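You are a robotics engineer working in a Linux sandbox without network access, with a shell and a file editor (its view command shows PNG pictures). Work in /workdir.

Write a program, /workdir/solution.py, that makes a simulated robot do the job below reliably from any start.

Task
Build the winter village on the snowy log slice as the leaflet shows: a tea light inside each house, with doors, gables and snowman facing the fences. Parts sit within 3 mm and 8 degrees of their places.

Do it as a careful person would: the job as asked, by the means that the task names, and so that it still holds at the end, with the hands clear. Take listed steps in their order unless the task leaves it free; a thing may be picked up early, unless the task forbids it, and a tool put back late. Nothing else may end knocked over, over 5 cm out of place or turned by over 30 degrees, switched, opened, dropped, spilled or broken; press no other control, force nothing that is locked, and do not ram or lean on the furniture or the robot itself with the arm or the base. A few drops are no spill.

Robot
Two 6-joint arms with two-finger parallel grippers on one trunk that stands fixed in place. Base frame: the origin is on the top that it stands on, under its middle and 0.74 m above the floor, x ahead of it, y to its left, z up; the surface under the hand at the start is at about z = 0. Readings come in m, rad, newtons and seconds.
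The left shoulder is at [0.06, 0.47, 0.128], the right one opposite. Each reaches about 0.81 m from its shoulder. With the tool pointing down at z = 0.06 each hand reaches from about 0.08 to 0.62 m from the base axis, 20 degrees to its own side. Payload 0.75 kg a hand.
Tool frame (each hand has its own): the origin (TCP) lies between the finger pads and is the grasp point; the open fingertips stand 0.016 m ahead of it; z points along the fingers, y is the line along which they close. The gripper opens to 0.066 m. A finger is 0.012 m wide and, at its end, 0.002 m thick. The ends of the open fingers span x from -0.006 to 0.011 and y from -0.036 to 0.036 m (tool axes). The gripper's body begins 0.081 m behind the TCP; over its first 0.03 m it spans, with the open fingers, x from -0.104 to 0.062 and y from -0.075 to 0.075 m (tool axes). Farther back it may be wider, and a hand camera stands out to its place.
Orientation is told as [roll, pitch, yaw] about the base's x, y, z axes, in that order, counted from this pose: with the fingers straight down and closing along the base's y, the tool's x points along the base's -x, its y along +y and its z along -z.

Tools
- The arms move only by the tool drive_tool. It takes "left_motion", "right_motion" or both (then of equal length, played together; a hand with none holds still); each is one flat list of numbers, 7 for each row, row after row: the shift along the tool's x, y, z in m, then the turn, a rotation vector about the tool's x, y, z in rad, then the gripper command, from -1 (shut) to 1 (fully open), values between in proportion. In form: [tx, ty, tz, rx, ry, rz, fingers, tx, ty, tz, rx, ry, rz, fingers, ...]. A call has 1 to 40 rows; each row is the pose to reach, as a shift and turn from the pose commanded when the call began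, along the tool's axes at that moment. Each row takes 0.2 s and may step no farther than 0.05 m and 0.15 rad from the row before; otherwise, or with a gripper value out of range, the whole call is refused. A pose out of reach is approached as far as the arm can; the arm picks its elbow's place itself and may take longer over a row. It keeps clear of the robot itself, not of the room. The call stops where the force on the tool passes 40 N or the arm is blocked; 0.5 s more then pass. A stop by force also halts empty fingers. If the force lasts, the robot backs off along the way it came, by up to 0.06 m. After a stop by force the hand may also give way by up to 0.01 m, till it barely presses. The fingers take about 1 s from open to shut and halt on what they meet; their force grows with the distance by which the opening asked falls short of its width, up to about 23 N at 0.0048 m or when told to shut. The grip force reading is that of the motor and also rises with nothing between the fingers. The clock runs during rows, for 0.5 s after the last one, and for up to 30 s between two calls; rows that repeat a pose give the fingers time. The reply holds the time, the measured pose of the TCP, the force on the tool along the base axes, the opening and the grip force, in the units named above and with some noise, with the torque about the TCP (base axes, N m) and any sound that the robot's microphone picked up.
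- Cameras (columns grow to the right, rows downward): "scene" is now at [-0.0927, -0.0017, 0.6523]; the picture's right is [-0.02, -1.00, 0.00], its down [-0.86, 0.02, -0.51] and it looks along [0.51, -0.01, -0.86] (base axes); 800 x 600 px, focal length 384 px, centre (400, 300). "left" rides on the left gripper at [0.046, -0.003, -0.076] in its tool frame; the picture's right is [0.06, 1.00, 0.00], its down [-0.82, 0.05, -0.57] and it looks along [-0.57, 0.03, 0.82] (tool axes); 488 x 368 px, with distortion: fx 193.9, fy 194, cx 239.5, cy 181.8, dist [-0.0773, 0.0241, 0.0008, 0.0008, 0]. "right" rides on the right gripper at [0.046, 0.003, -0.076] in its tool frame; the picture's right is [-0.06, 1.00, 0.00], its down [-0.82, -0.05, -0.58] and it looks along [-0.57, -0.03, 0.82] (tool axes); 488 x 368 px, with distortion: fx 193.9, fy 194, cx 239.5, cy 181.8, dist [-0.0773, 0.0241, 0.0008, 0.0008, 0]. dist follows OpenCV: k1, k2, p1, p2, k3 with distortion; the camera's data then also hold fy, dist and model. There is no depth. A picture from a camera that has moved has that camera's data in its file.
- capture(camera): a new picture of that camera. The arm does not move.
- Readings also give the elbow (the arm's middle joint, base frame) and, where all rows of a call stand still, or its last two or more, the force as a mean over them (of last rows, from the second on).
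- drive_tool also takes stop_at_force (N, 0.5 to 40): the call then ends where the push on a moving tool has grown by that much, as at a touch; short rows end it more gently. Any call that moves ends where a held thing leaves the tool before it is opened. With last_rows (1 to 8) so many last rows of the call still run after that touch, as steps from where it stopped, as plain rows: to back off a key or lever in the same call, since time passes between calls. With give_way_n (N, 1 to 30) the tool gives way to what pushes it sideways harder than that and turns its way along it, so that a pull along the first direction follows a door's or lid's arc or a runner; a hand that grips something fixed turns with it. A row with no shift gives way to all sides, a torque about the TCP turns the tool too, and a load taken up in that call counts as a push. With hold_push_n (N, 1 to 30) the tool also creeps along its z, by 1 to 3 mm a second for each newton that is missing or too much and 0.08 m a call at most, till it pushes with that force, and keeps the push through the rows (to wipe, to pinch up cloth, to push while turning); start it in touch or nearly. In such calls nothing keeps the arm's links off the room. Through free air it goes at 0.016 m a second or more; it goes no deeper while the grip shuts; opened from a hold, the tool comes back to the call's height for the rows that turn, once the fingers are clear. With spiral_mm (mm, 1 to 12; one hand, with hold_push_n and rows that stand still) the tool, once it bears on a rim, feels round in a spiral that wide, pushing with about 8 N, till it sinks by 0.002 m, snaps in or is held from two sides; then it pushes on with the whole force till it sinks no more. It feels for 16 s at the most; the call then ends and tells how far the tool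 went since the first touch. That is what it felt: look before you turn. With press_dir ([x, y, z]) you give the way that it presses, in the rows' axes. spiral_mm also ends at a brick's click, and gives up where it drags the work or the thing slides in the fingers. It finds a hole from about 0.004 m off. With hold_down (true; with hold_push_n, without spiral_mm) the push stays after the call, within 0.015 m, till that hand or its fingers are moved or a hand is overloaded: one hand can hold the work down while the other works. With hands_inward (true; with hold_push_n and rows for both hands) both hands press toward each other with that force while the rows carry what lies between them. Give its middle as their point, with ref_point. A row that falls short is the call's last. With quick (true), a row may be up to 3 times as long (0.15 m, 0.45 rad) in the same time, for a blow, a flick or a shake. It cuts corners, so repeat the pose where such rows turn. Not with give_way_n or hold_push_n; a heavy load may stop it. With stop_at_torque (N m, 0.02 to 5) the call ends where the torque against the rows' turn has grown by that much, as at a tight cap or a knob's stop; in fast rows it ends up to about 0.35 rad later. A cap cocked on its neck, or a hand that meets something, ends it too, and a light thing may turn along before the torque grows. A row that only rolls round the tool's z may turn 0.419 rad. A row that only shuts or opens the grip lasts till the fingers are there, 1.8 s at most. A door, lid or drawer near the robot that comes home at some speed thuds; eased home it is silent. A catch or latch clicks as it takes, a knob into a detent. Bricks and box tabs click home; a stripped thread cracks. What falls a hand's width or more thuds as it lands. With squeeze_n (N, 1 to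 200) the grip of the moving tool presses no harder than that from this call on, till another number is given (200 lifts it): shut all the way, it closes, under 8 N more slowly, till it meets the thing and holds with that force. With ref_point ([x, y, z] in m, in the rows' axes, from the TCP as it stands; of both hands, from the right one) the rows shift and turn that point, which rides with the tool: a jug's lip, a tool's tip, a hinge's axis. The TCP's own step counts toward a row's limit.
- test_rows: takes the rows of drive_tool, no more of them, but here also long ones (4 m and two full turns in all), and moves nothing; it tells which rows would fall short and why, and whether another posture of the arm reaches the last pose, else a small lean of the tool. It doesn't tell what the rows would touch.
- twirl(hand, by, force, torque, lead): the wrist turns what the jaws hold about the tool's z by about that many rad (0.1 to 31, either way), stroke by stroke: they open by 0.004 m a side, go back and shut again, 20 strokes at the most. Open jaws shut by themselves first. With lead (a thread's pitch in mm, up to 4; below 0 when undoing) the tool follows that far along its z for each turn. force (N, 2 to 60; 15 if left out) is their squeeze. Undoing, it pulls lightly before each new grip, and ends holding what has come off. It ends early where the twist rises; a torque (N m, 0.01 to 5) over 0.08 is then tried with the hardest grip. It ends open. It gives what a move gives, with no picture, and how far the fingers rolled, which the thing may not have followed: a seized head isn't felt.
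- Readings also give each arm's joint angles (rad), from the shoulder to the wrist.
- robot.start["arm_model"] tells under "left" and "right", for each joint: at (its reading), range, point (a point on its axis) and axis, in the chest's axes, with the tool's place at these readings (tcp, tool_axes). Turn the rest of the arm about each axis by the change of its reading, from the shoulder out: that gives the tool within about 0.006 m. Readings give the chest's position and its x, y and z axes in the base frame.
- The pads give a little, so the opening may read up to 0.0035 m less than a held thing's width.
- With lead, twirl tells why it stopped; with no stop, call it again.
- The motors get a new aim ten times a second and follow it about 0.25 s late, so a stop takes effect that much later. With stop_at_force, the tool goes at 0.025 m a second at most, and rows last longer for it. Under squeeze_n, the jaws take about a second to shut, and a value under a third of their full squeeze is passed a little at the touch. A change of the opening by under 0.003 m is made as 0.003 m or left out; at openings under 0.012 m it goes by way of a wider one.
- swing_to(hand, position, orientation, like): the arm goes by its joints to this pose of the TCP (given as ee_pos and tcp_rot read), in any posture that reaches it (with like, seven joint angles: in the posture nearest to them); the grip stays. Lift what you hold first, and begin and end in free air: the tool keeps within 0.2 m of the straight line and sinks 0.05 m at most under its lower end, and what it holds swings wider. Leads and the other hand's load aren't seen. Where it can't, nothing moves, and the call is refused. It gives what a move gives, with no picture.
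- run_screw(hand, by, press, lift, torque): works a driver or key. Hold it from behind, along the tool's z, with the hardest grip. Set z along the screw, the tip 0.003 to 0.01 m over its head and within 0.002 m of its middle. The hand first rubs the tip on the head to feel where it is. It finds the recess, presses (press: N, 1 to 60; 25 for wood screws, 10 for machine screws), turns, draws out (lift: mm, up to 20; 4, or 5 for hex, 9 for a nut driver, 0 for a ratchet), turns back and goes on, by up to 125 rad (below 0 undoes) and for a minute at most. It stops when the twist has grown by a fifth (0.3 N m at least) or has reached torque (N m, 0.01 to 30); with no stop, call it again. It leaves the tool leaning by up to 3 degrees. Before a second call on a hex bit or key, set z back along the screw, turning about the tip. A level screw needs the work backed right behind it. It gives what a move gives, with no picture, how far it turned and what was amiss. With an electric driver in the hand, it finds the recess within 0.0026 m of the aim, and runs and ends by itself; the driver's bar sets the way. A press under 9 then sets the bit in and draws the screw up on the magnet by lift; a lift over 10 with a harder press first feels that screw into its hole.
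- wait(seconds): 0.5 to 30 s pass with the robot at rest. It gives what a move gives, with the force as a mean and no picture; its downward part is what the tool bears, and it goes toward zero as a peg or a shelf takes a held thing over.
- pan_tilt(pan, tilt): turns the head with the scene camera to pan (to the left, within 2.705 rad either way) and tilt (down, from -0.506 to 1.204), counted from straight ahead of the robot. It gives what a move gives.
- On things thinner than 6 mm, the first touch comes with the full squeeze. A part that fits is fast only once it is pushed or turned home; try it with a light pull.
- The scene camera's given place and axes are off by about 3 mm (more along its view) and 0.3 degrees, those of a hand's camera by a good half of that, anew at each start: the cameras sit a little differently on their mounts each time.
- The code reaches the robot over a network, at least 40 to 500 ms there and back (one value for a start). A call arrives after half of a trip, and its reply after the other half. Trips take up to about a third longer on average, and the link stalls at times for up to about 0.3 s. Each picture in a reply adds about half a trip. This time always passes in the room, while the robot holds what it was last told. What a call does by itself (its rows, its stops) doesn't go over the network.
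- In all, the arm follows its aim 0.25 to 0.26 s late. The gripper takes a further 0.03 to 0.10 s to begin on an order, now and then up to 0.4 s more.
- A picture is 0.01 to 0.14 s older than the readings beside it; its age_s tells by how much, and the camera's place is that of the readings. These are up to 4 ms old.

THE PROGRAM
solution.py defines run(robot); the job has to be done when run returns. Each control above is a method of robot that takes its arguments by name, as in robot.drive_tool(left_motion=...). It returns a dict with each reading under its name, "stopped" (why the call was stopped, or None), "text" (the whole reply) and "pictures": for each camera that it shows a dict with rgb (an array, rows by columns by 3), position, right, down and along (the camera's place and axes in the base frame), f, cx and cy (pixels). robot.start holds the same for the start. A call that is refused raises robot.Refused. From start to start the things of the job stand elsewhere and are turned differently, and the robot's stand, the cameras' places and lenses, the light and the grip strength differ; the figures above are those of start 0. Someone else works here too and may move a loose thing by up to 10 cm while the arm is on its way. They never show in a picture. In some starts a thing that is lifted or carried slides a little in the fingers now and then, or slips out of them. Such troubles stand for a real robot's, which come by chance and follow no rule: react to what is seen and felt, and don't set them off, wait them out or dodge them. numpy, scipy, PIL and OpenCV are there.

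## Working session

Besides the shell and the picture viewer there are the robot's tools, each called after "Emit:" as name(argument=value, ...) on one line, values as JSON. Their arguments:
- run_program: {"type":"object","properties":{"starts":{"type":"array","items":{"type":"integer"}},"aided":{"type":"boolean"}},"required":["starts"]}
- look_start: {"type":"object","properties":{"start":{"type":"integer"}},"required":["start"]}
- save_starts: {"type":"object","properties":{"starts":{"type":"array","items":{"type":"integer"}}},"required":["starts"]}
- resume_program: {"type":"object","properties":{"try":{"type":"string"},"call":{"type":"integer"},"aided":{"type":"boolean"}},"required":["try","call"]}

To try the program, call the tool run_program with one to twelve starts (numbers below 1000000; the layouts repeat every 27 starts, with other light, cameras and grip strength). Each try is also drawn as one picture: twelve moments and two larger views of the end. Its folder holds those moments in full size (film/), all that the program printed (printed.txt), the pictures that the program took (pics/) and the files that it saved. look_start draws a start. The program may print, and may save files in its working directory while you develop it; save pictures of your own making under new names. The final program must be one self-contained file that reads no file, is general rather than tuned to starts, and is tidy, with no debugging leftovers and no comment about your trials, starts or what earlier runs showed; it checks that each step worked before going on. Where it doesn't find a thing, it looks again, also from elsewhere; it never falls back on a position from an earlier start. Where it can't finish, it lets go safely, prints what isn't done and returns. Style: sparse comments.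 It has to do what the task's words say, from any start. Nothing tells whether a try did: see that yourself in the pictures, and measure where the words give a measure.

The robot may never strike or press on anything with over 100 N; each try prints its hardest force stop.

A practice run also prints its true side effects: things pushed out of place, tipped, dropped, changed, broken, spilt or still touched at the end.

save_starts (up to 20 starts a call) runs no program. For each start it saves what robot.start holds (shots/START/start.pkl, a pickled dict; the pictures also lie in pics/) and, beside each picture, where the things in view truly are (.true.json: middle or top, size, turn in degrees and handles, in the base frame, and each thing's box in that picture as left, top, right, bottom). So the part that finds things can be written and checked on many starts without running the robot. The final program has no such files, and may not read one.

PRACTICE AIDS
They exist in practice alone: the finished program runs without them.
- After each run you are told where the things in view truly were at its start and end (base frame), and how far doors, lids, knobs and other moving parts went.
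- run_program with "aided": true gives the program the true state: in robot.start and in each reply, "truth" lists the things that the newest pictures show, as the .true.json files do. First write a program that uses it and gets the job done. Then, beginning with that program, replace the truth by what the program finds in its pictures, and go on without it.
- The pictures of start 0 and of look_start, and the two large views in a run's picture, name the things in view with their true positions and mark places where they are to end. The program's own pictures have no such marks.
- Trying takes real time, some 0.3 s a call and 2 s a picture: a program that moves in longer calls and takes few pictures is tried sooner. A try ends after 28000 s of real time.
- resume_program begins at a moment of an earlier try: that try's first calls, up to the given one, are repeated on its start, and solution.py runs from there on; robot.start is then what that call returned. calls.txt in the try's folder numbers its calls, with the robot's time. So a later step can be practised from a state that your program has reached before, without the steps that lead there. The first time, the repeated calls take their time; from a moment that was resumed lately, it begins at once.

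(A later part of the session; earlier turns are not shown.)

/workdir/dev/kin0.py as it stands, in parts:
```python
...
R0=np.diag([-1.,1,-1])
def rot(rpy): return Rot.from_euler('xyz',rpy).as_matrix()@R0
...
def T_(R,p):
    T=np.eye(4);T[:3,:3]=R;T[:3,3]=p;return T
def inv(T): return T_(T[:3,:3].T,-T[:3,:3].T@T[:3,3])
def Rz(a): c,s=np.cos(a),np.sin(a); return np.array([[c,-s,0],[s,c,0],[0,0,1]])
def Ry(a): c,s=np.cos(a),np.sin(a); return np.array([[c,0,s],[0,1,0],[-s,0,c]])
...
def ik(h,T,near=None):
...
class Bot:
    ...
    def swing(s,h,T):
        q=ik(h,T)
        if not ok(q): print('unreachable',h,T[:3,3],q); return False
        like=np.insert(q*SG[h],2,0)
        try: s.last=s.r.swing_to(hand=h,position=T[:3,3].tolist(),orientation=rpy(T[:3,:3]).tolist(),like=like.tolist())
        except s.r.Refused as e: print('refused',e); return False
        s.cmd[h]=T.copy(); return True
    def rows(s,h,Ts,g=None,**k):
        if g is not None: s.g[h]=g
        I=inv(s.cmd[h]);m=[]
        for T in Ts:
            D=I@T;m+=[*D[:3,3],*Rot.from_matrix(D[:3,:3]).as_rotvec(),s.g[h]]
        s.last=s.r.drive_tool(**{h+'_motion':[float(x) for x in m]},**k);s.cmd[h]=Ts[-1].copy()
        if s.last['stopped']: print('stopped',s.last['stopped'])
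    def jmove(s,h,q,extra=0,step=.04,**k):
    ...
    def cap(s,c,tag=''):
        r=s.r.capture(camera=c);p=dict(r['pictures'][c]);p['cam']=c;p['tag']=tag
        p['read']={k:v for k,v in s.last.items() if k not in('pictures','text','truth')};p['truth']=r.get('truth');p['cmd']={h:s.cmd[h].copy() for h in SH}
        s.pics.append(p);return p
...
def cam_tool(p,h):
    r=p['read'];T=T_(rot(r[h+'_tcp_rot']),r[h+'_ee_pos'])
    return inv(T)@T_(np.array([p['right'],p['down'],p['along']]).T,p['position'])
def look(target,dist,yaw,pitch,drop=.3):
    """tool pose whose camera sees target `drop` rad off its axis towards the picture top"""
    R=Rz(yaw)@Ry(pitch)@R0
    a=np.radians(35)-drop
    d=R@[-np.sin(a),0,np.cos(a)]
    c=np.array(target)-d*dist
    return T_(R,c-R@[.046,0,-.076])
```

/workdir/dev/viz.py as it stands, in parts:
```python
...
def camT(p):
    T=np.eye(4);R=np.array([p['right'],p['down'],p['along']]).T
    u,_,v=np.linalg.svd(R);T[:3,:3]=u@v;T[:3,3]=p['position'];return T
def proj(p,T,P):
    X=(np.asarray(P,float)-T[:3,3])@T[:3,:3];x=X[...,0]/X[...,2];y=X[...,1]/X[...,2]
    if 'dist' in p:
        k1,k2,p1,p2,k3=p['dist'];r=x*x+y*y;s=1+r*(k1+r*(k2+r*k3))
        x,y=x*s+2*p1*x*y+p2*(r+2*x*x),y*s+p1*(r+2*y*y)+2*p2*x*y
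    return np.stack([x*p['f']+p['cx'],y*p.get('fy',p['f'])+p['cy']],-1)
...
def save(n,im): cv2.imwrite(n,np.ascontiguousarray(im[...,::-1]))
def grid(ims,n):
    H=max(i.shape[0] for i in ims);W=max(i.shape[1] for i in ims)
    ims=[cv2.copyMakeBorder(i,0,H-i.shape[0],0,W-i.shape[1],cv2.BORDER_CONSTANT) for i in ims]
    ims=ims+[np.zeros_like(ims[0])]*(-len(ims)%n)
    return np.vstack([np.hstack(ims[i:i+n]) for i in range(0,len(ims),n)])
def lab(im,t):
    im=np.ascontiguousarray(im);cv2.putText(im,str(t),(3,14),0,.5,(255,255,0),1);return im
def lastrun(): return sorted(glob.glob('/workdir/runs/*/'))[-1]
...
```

View /tmp/a.png

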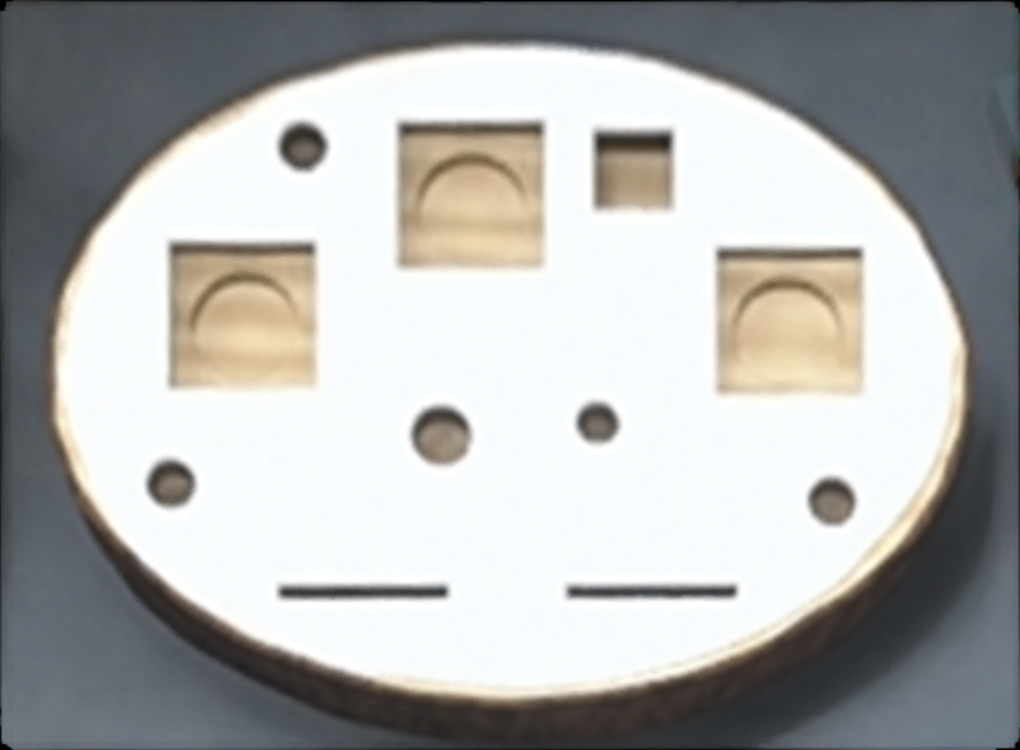

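View /tmp/b.png

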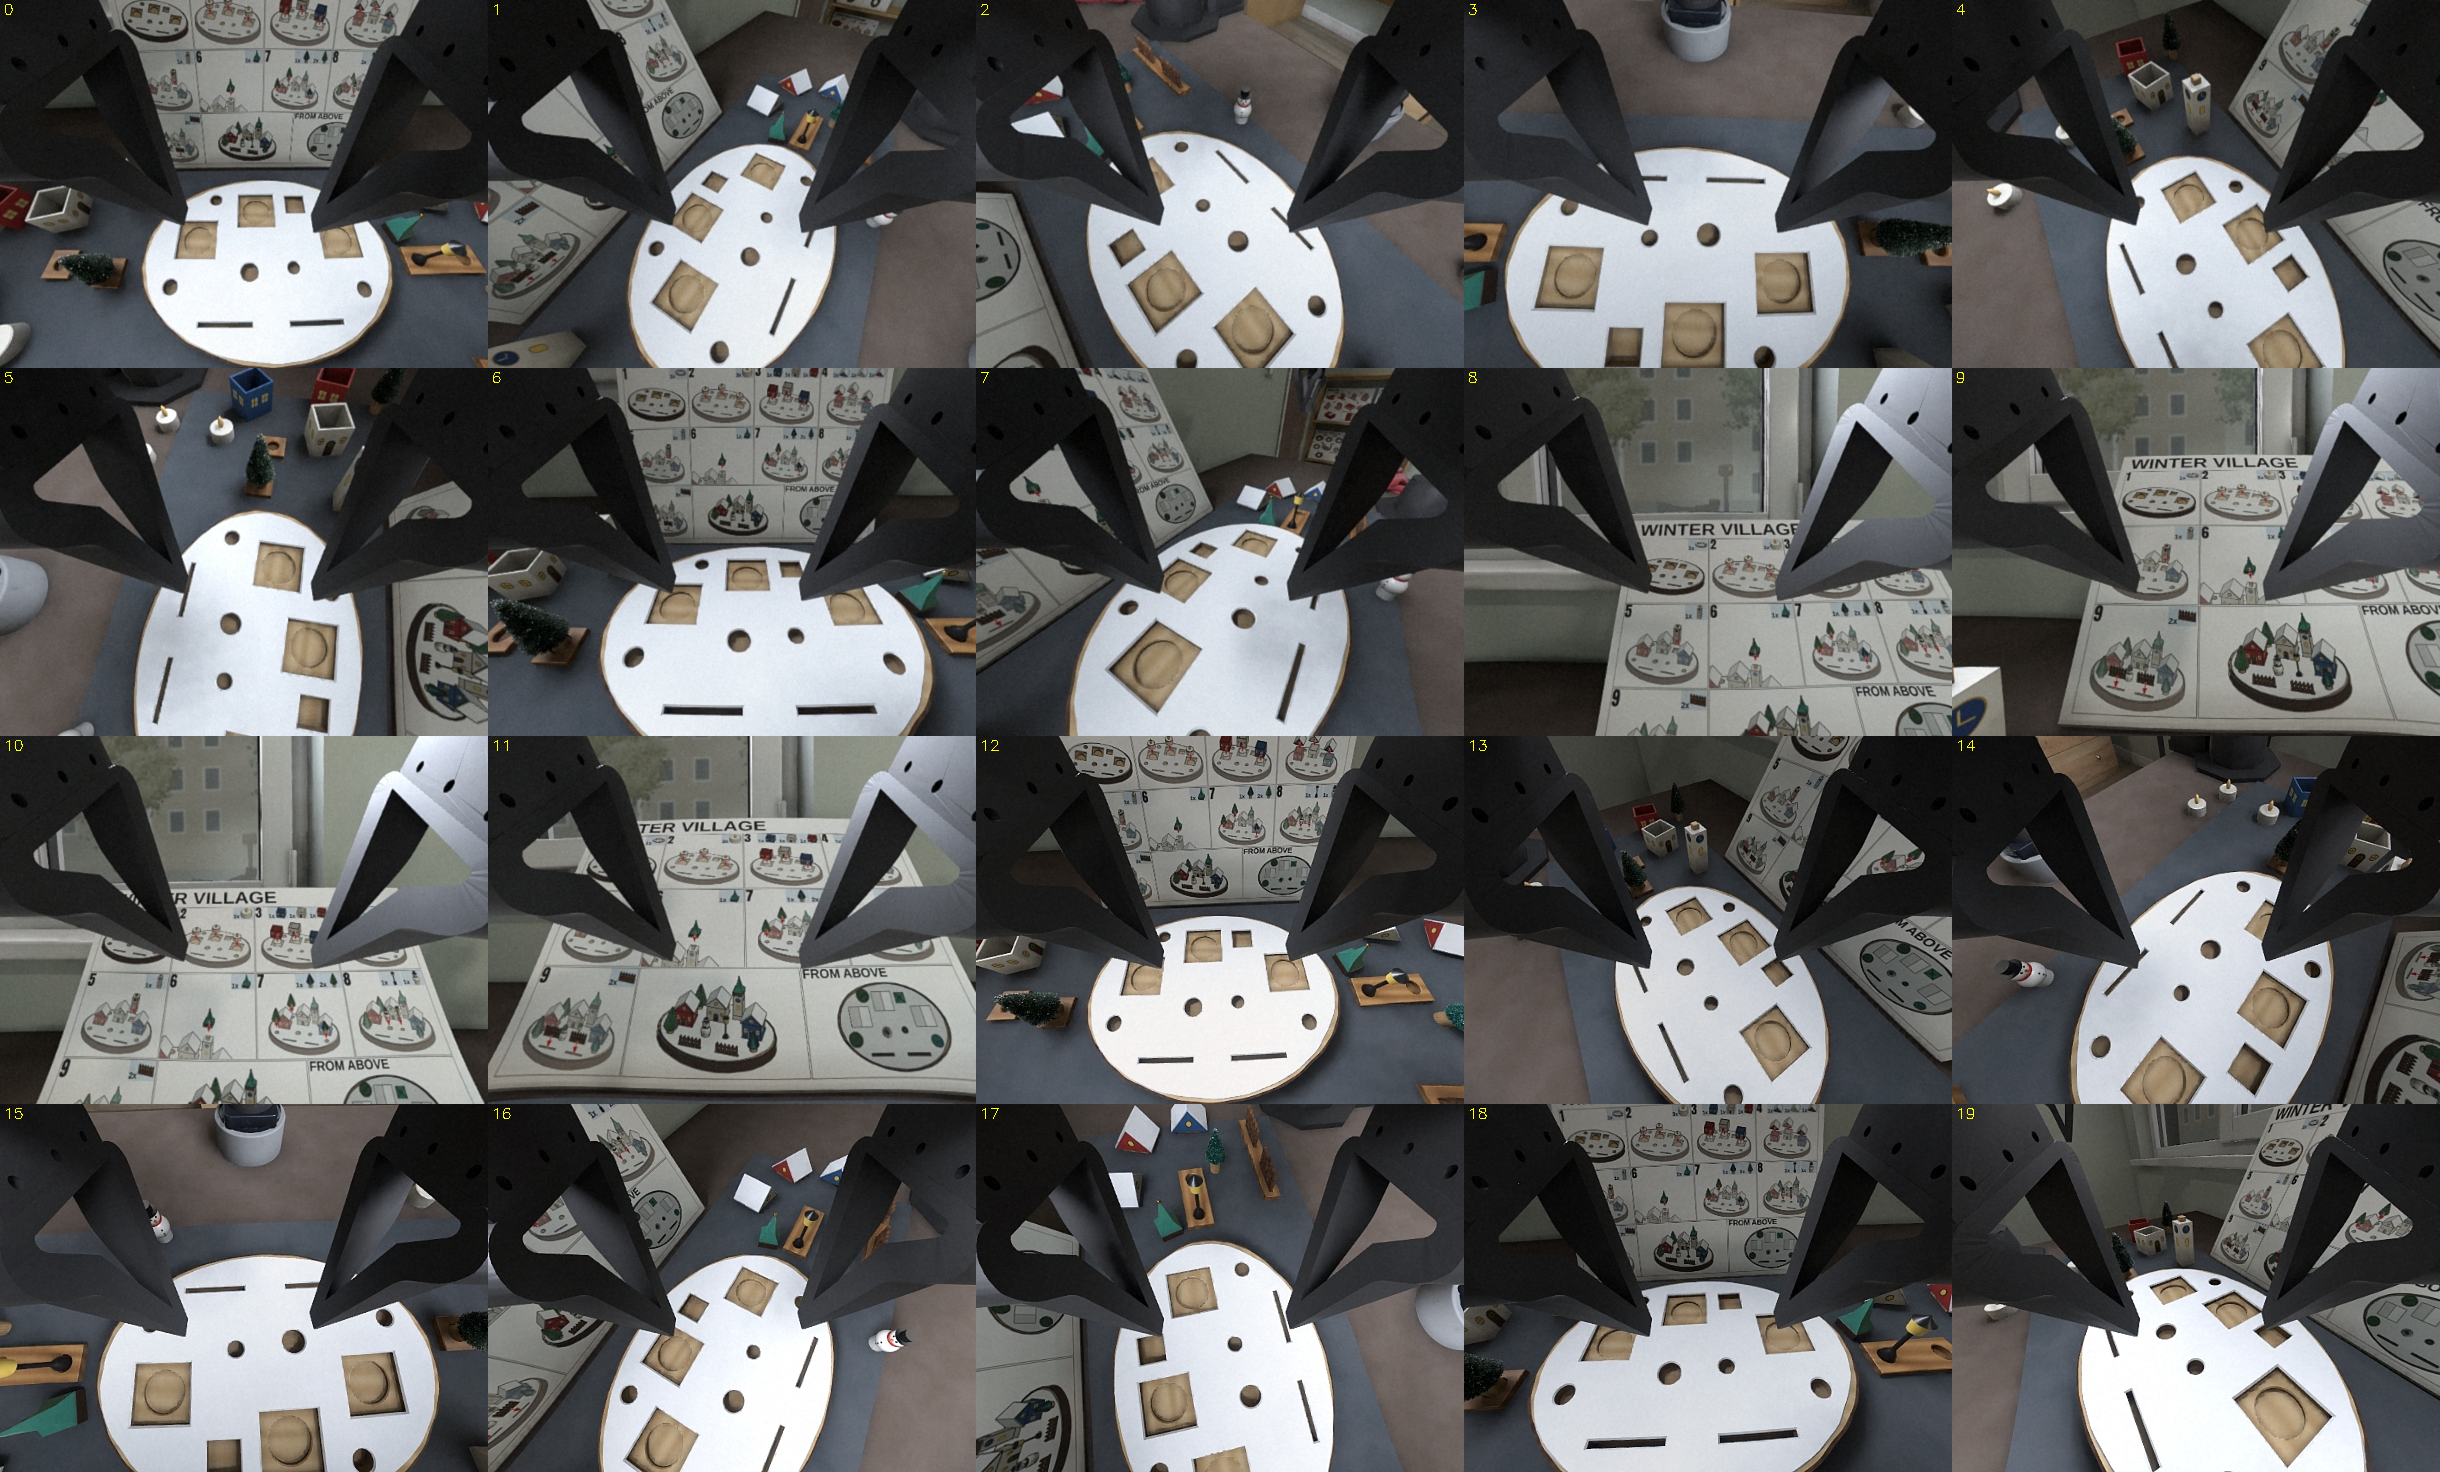

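```bash
cd /workdir/dev; python3 - <<'E'
from viz import *
d=pickle.load(open(lastrun()+'data.pkl','rb'))['pics']
f=lambda im,s:cv2.resize(np.ascontiguousarray((np.clip(im/255.*1.6,0,1)*255).astype(np.uint8)),None,fx=s,fy=s,interpolation=cv2.INTER_CUBIC)
a=d[11]['rgb'][::-1,::-1];b=d[10]['rgb'][::-1,::-1]
save('/tmp/a.png',grid([f(a[220:350,20:470],4),f(b[165:330,60:460],4.5)],1))
E
```

```text
(no output)
```

View /tmp/a.png

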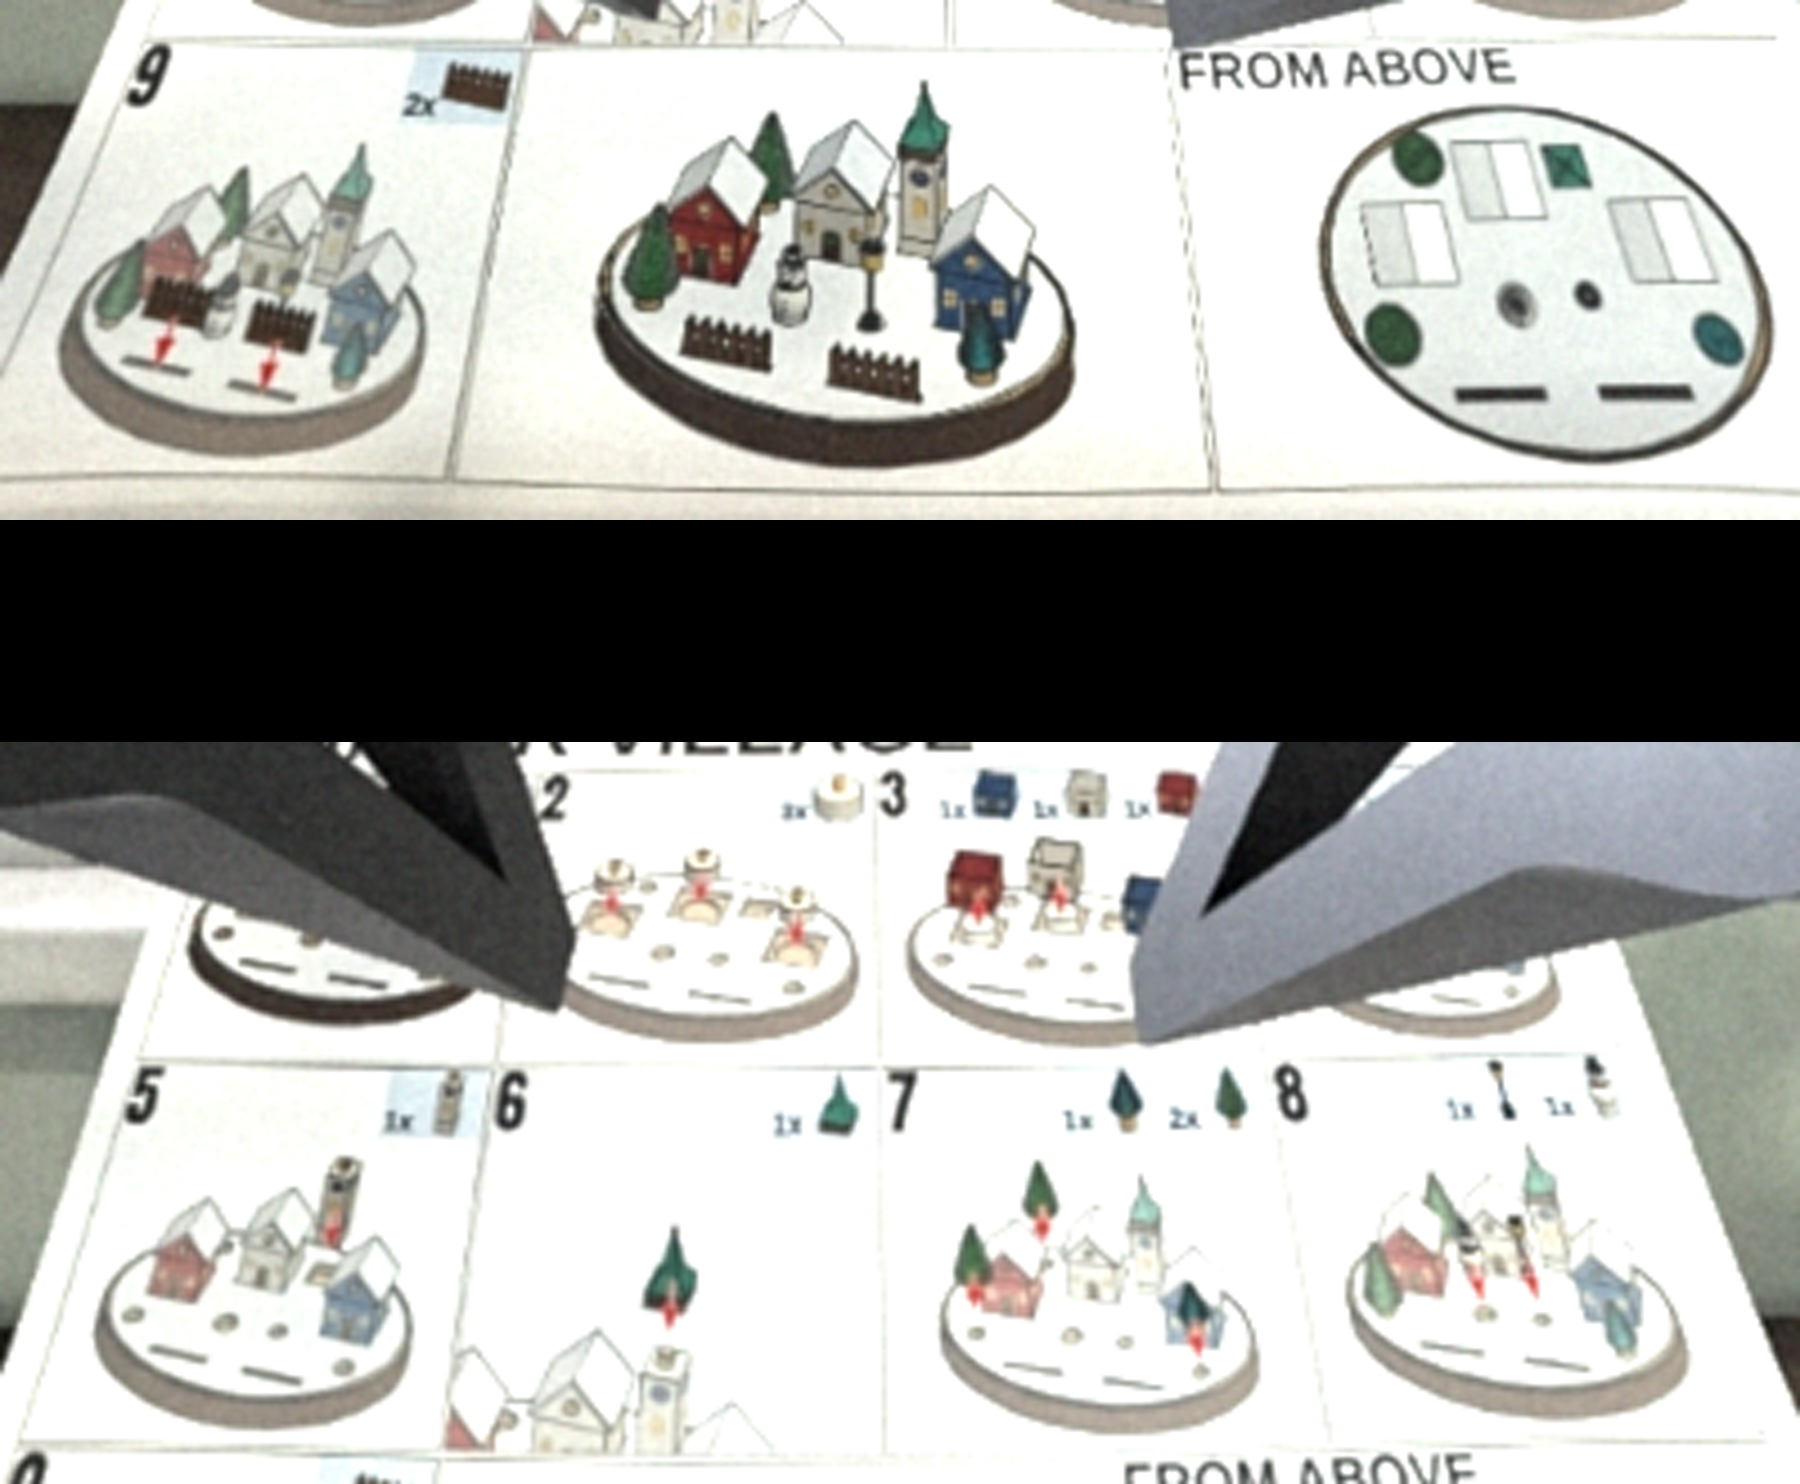

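```bash
cd /workdir/dev; cat > slicefit0.py <<'E'
from viz import *
from kin0 import *
from scipy.optimize import least_squares
# x,y,sx,sy, round
G0=np.array([[20.5,90,49,49,0],[60.5,13.5,49,49,0],[18.5,-93,49,49,0],[68.5,-41,27,27,0],[76,69,16,16,1],[-36,113,16,16,1],[-42,-107,16,16,1],[-20,23.5,20,20,1],[-16,-29,13.5,13.5,1],[-72,49,5,57,0],[-72,-47,5,57,0]],float)
def rim(G):
    P=[];N=[];I=[]
    for i,(x,y,a,b,r) in enumerate(G):
        if r:
            t=np.arange(20)*np.pi/10;n=np.c_[np.cos(t),np.sin(t)];p=[x,y]+n*a/2
        else:
            p=[];n=[]
            for s in(1,-1):
                for t in (np.linspace(-.42,.42,10) if b>30 else np.linspace(-.38,.38,6)): p.append([x+s*a/2,y+t*b]);n.append([s,0])
                for t in (np.linspace(-.42,.42,10) if a>30 else np.linspace(-.38,.38,6) if a>10 else [0]): p.append([x+t*a,y+s*b/2]);n.append([0,s])
        P+=list(p);N+=list(n);I+=[i]*len(p)
    return np.c_[np.array(P)/1000,np.zeros(len(P))],np.c_[np.array(N),np.zeros(len(P))],np.array(I)
def exp6(v): return T_(Rot.from_rotvec(v[3:]).as_matrix(),v[:3])
def measure(p,T,G,L,thr=8):
    P,N,I=rim(G);g=p['rgb'][...,2].astype(np.float32)
    uv=proj(p,T,P);t=proj(p,T,P+np.cross([0,0,1],N)*1e-4)-uv;n=np.c_[t[:,1],-t[:,0]];n/=np.linalg.norm(n,axis=1)[:,None]
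    n*=np.sign(((proj(p,T,P+N*1e-4)-uv)*n).sum(1))[:,None]
    s=np.arange(-L-2,L+2.01,.25);xy=(uv[:,None]+s[None,:,None]*n[:,None]).astype(np.float32)
    pr=cv2.remap(g,xy[...,0],xy[...,1],cv2.INTER_CUBIC,borderMode=cv2.BORDER_REPLICATE)
    d=(pr[:,4:]-pr[:,:-4]);s=s[2:-2]
    white=np.percentile(g,85)
    d=d*(cv2.dilate(pr,np.ones((1,13)))[:,2:-2]>.8*white)*(cv2.erode(pr,np.ones((1,13)))[:,2:-2]>0)
    k=(d*np.exp(-.5*(s/L)**2))[:,1:-1].argmax(1)+1;r=np.arange(len(P))
    a,b,c=d[r,k-1],d[r,k],d[r,k+1];off=s[k]+.25*np.clip(.5*(a-c)/np.minimum(a-2*b+c,-1e-6),-1,1)
    ok=(b>thr)&(uv>3).all(1)&(uv<[484,364]).all(1)
    near=((T[:3,3]-P)*N).sum(1)>0
    return uv+off[:,None]*n,n,ok,near
def fit(p,T,G,Ls=(12,8,5,3,2,2)):
    P,N,I=rim(G)
    for L in Ls:
        m,n,ok,near=measure(p,T,G,L)
        f=lambda v:((proj(p,T@exp6(v),P)-m)*n).sum(1)[ok]
        r=least_squares(f,np.zeros(6),loss='cauchy',f_scale=L/6,x_scale=[1e-3]*3+[5e-3]*3);T=T@exp6(r.x)
    return T,(np.abs(r.fun)<.7).sum(),np.median(np.abs(r.fun))
def coarse(p,T,G):
    P,N,I=rim(G);g=cv2.GaussianBlur(p['rgb'][...,2].astype(np.float32),(0,0),1.5);best=[]
    rs=np.radians(np.arange(-8,8.1,1))
    for c in np.radians([-6,-3,0,3,6]):
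      for a in rs:
        for b in rs:
            T2=T@exp6([0,0,0,a,b,c]);u=proj(p,T2,np.stack([P+N*.002,P-N*.002])).astype(np.float32)
            v=cv2.remap(g,u[...,0],u[...,1],cv2.INTER_LINEAR);best.append((np.clip(v[0]-v[1],-40,40).sum(),a,b,c))
    best.sort(reverse=True)
    return [T@exp6([0,0,0,*b[1:]]) for b in best[:3]]
def locate(p,S,G):
    T=inv(S)@camT(p)
    return max([fit(p,t,G) for t in coarse(p,T,G)],key=lambda r:r[1])
if __name__=='__main__':
    np.set_printoptions(precision=2,suppress=True,linewidth=150)
    d=pickle.load(open('/workdir/runs/006_start1/data.pkl','rb'))['pics']
    d=[p for p in d if p['tag']=='slice']
    S=T_(np.eye(3),[.329,.002,.042]);Ts=[]
    for p in d:
        T,n,e=locate(p,S,G0);Ts.append(T)
        C=cam_tool(p,p['cam']);A=S@T@inv(C);B=camT(p)@inv(C)
        print(p['cam'],n,round(e,2),'dpos',(A[:3,3]-B[:3,3])*1000,'drot',np.degrees(Rot.from_matrix(A[:3,:3]@B[:3,:3].T).as_rotvec()),ik(p['cam'],B))
    G=G0.copy()
    for it in range(3):
        M=[measure(p,T,G,2) for p,T in zip(d,Ts)]
        def f(v):
            g=G.copy();g[:,:4]+=v[:44].reshape(11,4);P,N,I=rim(g)
            out=[(((proj(p,T@exp6(v[47+6*i:53+6*i]*1e-3),P)-m)*n).sum(1)+v[44]+v[45]*~near+v[46]*~near*(.15/np.linalg.norm(P-T[:3,3],axis=1))*0)[ok] for i,(p,T,(m,n,ok,near)) in enumerate(zip(d,Ts,M))]
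            dg=g-G0
            return np.r_[np.concatenate(out),dg[:,0].mean()*30,dg[:,1].mean()*30,(dg[:,:2]*G0[:,:2]).sum()*.1,(dg[:,0]*G0[:,1]-dg[:,1]*G0[:,0]).sum()*.001,v[:47]*.01]
        r=least_squares(f,np.zeros(47+6*len(d)),loss='soft_l1',f_scale=.2,max_nfev=12)
        G[:,:4]+=r.x[:44].reshape(11,4);Ts=[T@exp6(r.x[47+6*i:53+6*i]*1e-3) for i,T in enumerate(Ts)]
    print(G,r.x[44:47],np.median(np.abs(r.fun)))
    pickle.dump((d,Ts,G),open('/tmp/ba.pkl','wb'))
E
time python3 slicefit0.py
```

```text
left 255 0.28 dpos [2.9  6.45 5.04] drot [-0.62  1.64 -4.05] [-1.06  0.63  0.72  0.    1.8  -1.06]
left 247 0.21 dpos [4.37 5.61 5.55] drot [-0.61  1.69 -3.98] [-1.03  0.61  0.81  0.    1.77  0.01]
left 217 0.2 dpos [4.65 3.42 3.83] drot [-0.28  2.16 -3.76] [-1.11  0.75  0.69  0.16  1.79  1.18]
left 194 0.26 dpos [3.09 3.15 3.09] drot [ 0.9   1.75 -3.28] [-1.21  0.49  1.23  0.33  1.36  1.87]
left 204 0.23 dpos [1.3  5.53 5.62] drot [-1.46  1.08 -3.82] [-0.95  0.54  0.98 -0.16  1.56 -1.99]
left 193 0.25 dpos [0.87 4.2  4.92] drot [-0.78  0.07 -3.51] [-0.95  0.29  1.46 -0.16  1.13 -2.64]
left 232 0.33 dpos [2.   6.61 3.84] drot [ 0.52  1.6  -3.44] [-1.18  0.47  1.2   0.24  1.4  -1.22]
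left 219 0.24 dpos [4.48 5.2  3.54] drot [ 0.05  0.46 -3.23] [-1.03  0.25  1.6  -0.01  0.99  0.02]
right 253 0.29 dpos [-4.31  6.72  3.32] drot [1.96 0.13 1.34] [ 1.06  0.63  0.72 -0.    1.81  1.06]
right 240 0.18 dpos [-2.4   4.93  3.71] drot [2.16 0.45 1.23] [ 1.03  0.61  0.81 -0.    1.77 -0.01]
right 206 0.24 dpos [-0.54  4.74  2.18] drot [1.72 1.11 1.43] [ 1.11  0.75  0.69 -0.16  1.79 -1.18]
right 170 0.4 dpos [-1.16  6.69  2.52] drot [1.13 1.17 1.02] [ 1.21  0.49  1.24 -0.33  1.35 -1.86]
right 204 0.2 dpos [0.08 7.5  5.36] drot [2.24 0.38 0.79] [0.95 0.54 0.99 0.16 1.56 1.99]
right 188 0.27 dpos [1.39 7.48 6.81] drot [ 1.88 -0.04  0.4 ] [0.95 0.29 1.46 0.17 1.13 2.63]
right 204 0.36 dpos [-4.57  6.64  1.81] drot [1.45 0.69 1.06] [ 1.18  0.46  1.21 -0.24  1.39  1.22]
right 204 0.25 dpos [-1.47  4.12  4.84] drot [1.95 0.06 0.49] [ 1.03  0.24  1.61  0.01  0.98 -0.03]
[[  20.2    89.58   49.71   50.38    0.  ]
 [  60.33   13.22   49.76   50.05    0.  ]
 [  18.17  -92.72   49.64   50.04    0.  ]
 [  68.32  -41.06   27.28   27.34    0.  ]
 [  76.49   69.43   17.42   16.      1.  ]
 [ -35.9   113.43   17.1    16.      1.  ]
 [ -41.87 -107.08   17.02   16.      1.  ]
 [ -19.9    23.06   21.11   20.      1.  ]
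 [ -15.92  -29.01   15.07   13.5     1.  ]
 [ -72.02   49.12    5.05   57.33    0.  ]
 [ -71.91  -46.96    5.07   57.52    0.  ]] [-0.18 -0.05  0.  ] 0.13420089472111238
real	0m12.364s
user	0m17.229s
sys	0m0.177s
```

```bash
cd /workdir/dev; cat > calfit0.py <<'E'
from slicefit0 import *
np.set_printoptions(precision=2,suppress=True,linewidth=150)
d,Ts,G=pickle.load(open('/tmp/ba.pkl','rb'))
S=T_(np.eye(3),[.329,.001,.042])
for h in SH:
    D=[]
    for p,T in zip(d,Ts):
        if p['cam']!=h: continue
        C=cam_tool(p,h);q=np.array(p['read'][h+'_joint angles'])[[0,1,3,4,5,6]]*SG[h];q=ik(h,camT(p)@inv(C))
        T=T.copy();T[:3,3]*=1/1.003
        D.append((q,C,T_(np.eye(3),[0,-.001,0])@S@T,q-ik(h,p['cmd'][h])))
    print(h,np.mean([x[1] for x in D],0)*100)
    def f(v,pri):
        o=[]
        for q,C,T,e in D:
            E=inv(T)@fk(h,q+v[:6])@C@exp6(v[6:12]);o.append(np.r_[E[:3,3]/1e-3,Rot.from_matrix(E[:3,:3]).as_rotvec()/.005])
        return np.r_[np.ravel(o),v/pri]
    r=least_squares(f,np.zeros(12),args=(np.r_[[.05]*6,[.002]*3,[.004]*3],))
    print('joint off deg',np.degrees(r.x[:6]),'cam',r.x[6:9]*1000,np.degrees(r.x[9:]))
    for (q,C,T,e),res in zip(D,r.fun[:-12].reshape(-1,6)):
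        print(q,'res',res,'dq',np.degrees(ik(h,T@inv(C@exp6(r.x[6:])))-q),'e',np.round(e*1000))
E
python3 calfit0.py
```

```text
left [[  6.08 -81.67 -57.38   4.62]
 [ 99.81   4.96   3.52  -0.41]
 [ -0.03 -57.49  81.82  -7.58]
 [  0.     0.     0.   100.  ]]
joint off deg [ 0.81  0.26 -0.85 -1.36  0.93  4.55] cam [ 2.02  1.1  -1.49] [ 0.05 -0.01 -0.  ]
[-1.06  0.63  0.72  0.    1.8  -1.06] res [ 0.71 -1.31 -0.24 -0.74 -0.27 -0.02] dq [ 0.93  0.88 -2.01 -1.52  1.64  4.57] e [ 3.  2. 18.  2. -8.  3.]
[-1.03  0.61  0.81  0.    1.77  0.01] res [ 0.17 -1.38  0.42 -0.77 -0.35 -0.  ] dq [ 0.78  0.77 -1.92 -1.28  1.71  4.46] e [-2. 44.  7.  1. -2. -4.]
[-1.11  0.75  0.69  0.16  1.79  1.18] res [-1.11  0.    0.36  0.15  0.25 -0.11] dq [ 0.88  0.68 -1.68 -1.4   1.36  4.73] e [ 3.  6. 12. -4. -0. -3.]
[-1.21  0.49  1.23  0.33  1.36  1.87] res [ 1.04  0.41 -0.1  -0.12 -0.5  -0.72] dq [ 0.91 -0.04 -0.32 -1.39  0.45  4.67] e [ 4. 49. -6. -7.  7. -5.]
[-0.95  0.54  0.98 -0.16  1.56 -1.99] res [-0.26  1.49  0.78  1.   -0.15  0.29] dq [ 0.56  0.41 -1.19 -1.08  1.18  4.18] e [-3.  7. 10.  3. -1.  5.]
[-0.95  0.29  1.46 -0.16  1.13 -2.64] res [-0.67  0.3  -0.13  0.62  0.37 -0.1 ] dq [ 0.69  0.29 -0.91 -1.16  1.06  4.43] e [-3. 42. -2.  6.  8. -0.]
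[-1.18  0.47  1.2   0.24  1.4  -1.22] res [-0.66 -0.84 -0.26 -0.62  0.69  0.29] dq [ 0.99  0.13 -0.72 -1.62  0.76  4.81] e [ 1.  7.  8. -2. -1. -5.]
[-1.03  0.25  1.6  -0.01  0.99  0.02] res [ 0.27  1.04 -0.43  0.22  0.02  0.37] dq [ 0.8   0.23 -0.6  -1.44  0.66  4.51] e [-3. 42. -1.  4.  6. -8.]
right [[ -5.88 -81.68 -57.4    4.51]
 [ 99.83  -4.83  -3.35   0.34]
 [ -0.04 -57.49  81.82  -7.63]
 [  0.     0.     0.   100.  ]]
joint off deg [-0.17 -0.85  0.64  1.46 -1.47 -1.17] cam [ 0.25 -2.59  0.41] [-0.17  0.03  0.01]
[ 1.06  0.63  0.72 -0.    1.81  1.06] res [ 1.21  0.9  -0.09  0.28 -0.53 -0.25] dq [-0.16 -1.52  1.91  1.47 -2.27 -1.21] e [-0.  7. 12. -4. -4. -1.]
[ 1.03  0.61  0.81 -0.    1.77 -0.01] res [0.12 1.23 0.27 0.85 0.14 0.29] dq [-0.15 -1.39  1.62  1.37 -2.16 -1.23] e [ 2. 43.  6. -1. -0.  5.]
[ 1.11  0.75  0.69 -0.16  1.79 -1.18] res [-1.69  0.03 -1.06 -0.5   0.58  0.1 ] dq [-0.01 -1.44  1.93  1.29 -2.22 -0.88] e [-3.  5. 14.  1. -2.  4.]
[ 1.21  0.49  1.24 -0.33  1.35 -1.86] res [ 1.88  0.23 -0.21  1.23 -1.06 -0.89] dq [-0.16 -0.24 -0.41  1.74 -0.58 -1.32] e [-4. 45. -2.  5.  6.  7.]
[0.95 0.54 0.99 0.16 1.56 1.99] res [ 0.17 -1.18 -0.5  -0.37 -0.57 -0.23] dq [-0.3  -1.14  1.14  1.49 -1.86 -1.38] e [ 2.  5. 15. -2. -3. -8.]
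[0.95 0.29 1.46 0.17 1.13 2.63] res [-0.89 -0.73  0.92 -0.56 -0.07 -0.13] dq [-0.31 -0.95  0.62  1.54 -1.49 -1.3 ] e [ 2. 43. -5. -2.  8. -9.]
[ 1.18  0.46  1.21 -0.24  1.39  1.22] res [-0.97  0.5   0.19 -0.32  0.83  0.59] dq [-0.07 -0.53  0.16  1.46 -0.99 -1.11] e [-5.  2. 18.  8. -7. -0.]
[ 1.03  0.24  1.61  0.01  0.98 -0.03] res [ 0.11 -0.34  0.41  0.32  0.52  0.47] dq [-0.12 -0.94  0.66  1.2  -1.5  -1.  ] e [ 1. 36.  5.  0. -1. -1.]
```

```bash
cd /workdir; cat > solution.py <<'E'
import sys; sys.path.insert(0,'/workdir/dev')
from kin0 import *
np.set_printoptions(precision=3,suppress=True,linewidth=150)
def run(robot):
    sys.stdout=open('log.txt','w',buffering=1)
    b=Bot(robot)
    def go(h,T):
        up=T_(np.eye(3),[0,0,.05]);q=ik(h,T)
        a=up@b.cmd[h];c=up@T
        for X in (a,c):
            if ok(ik(h,X)) and X[2,3]<.22: b.jmove(h,ik(h,X))
        b.jmove(h,q,extra=2)
    def shot(h,tgt,yaw,pitch,tag,ztip,drop=.25):
        for d in np.arange(.1,.4,.005):
            T=look(tgt,d,np.radians(yaw),np.radians(pitch),drop)
            if (T@[0,0,.016,1])[2]>ztip and (T@[.062,0,-.081,1])[2]>ztip and (T@[-.104,0,-.081,1])[2]>ztip: break
        if not ok(ik(h,T)): print('skip',tag,yaw,pitch); return
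        go(h,T); b.cap(h,tag)
    for tag,t,z in [('tea',[.115,.244,.018],.06),('blue',[.272,.362,.035],.09),('chapel',[.392,.299,.035],.11),('red',[.396,.389,.035],.11),('tower',[.423,.197,.06],.12),('fir',[.308,.207,.055],.115)]:
        for yaw,pitch in [(-170,0),(-110,-20),(-45,-25),(0,15),(45,-10),(100,0)]:
            shot('left',t,yaw,pitch,tag,z)
    go('left',T_(rot([0,0,0]),[.3,.45,.25]))
    for tag,t,z in [('snow',[.174,-.113,.04],.085),('fence',[.209,-.253,.03],.085),('teal',[.28,-.285,.043],.10),('lamp',[.32,-.21,.05],.11),('spire',[.362,-.192,.04],.11),('roof',[.39,-.364,.03],.075)]:
        for yaw,pitch in [(170,0),(110,-20),(45,-25),(0,15),(-45,-10),(-100,0)]:
            shot('right',t,yaw,pitch,tag,z)
    go('right',T_(rot([0,0,0]),[.25,-.2,.25]))
    for g in (1,.5,0,-.5,-1):
        b.rows('right',[b.cmd['right']]*5,g=g); b.cap('right','fing')
    b.rows('right',[b.cmd['right']]*5,g=1)
    b.swing('right',T_(rot([0,0,0]),[.25,-.03,.2]))
    b.swing('left',T_(Rz(-np.pi/2)@Ry(-.9)@R0,[.25,.16,.25]))
    for yaw in (0,45,90,180):
        b.swing('right',T_(rot([0,0,np.radians(yaw)]),[.25,-.03,.2]));b.cap('left','hand')
    b.cap('scene','hand')
    b.save()
E
```

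```text
(no output)
```

Emit:
run_program(starts=[1])

```text
start 1: the program ran to its end; ended at 435 s after 320 calls; force stops 0; side effects: none; picture: runs/007_start1/film.png
truly, at the start (base frame, m): snowy log slice middle [0.329, 0.002, 0.027], turned -90.0 degrees; battery tea light middle [0.132, 0.323, 0.018], turned -25.0 degrees; red cottage middle [0.396, 0.389, 0.035], turned 77.0 degrees; red gabled roof middle [0.39, -0.364, 0.032], turned 159.0 degrees; battery tea light middle [0.115, 0.244, 0.018], turned -9.0 degrees; white chapel middle [0.392, 0.299, 0.035], turned 14.0 degrees; white gabled roof middle [0.419, -0.263, 0.032], turned -100.0 degrees; battery tea light middle [0.237, 0.293, 0.03], turned 27.0 degrees; blue cottage middle [0.272, 0.362, 0.035], turned 131.0 degrees; blue gabled roof middle [0.304, -0.392, 0.032], turned 174.0 degrees; clock tower middle [0.423, 0.197, 0.058], turned -90.0 degrees; tower spire middle [0.362, -0.192, 0.041], turned -165.0 degrees; green village fir middle [0.475, 0.385, 0.055], turned -138.0 degrees; green village fir middle [0.308, 0.207, 0.055], turned -90.0 degrees; teal village fir middle [0.28, -0.285, 0.043], turned 17.0 degrees; picket fence middle [0.209, -0.253, 0.029], turned -90.0 degrees
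truly, at the end (base frame, m): snowy log slice middle [0.329, 0.002, 0.027], turned -90.0 degrees; battery tea light middle [0.132, 0.323, 0.018], turned -25.0 degrees; red cottage middle [0.396, 0.389, 0.035], turned 77.0 degrees; red gabled roof middle [0.39, -0.364, 0.032], turned 159.0 degrees; battery tea light middle [0.115, 0.244, 0.018], turned -9.0 degrees; white chapel middle [0.392, 0.299, 0.035], turned 14.0 degrees; white gabled roof middle [0.419, -0.263, 0.032], turned -100.0 degrees; battery tea light middle [0.237, 0.293, 0.03], turned 27.0 degrees; blue cottage middle [0.272, 0.362, 0.035], turned 131.0 degrees; blue gabled roof middle [0.304, -0.392, 0.032], turned 174.0 degrees; clock tower middle [0.423, 0.197, 0.058], turned -90.0 degrees; tower spire middle [0.362, -0.192, 0.041], turned -165.0 degrees; green village fir middle [0.475, 0.385, 0.055], turned -138.0 degrees; green village fir middle [0.308, 0.207, 0.055], turned -90.0 degrees; teal village fir middle [0.28, -0.285, 0.043], turned 17.0 degrees; picket fence middle [0.209, -0.253, 0.029], turned -90.0 degrees
```

```bash
cd /workdir; cat $(ls -d runs/*/ | tail -1)log.txt; cd dev; python3 - <<'E'
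from viz import *
d=pickle.load(open(lastrun()+'data.pkl','rb'))['pics']
f=lambda im,s:cv2.resize(np.ascontiguousarray((np.clip(im/255.*1.3,0,1)*255).astype(np.uint8)),None,fx=s,fy=s,interpolation=cv2.INTER_CUBIC)
for n,tags in [('a',['tea','blue','chapel','red','tower','fir']),('b',['snow','fence','teal','lamp','spire','roof'])]:
    ims=[lab(f(p['rgb'][::-1,::-1][160:310,180:320],2.3),i) for i,p in enumerate(d) if p['tag'] in tags]
    save(f'/tmp/{n}.png',grid(ims,6))
E
```

```text
skip tea 100 0
```

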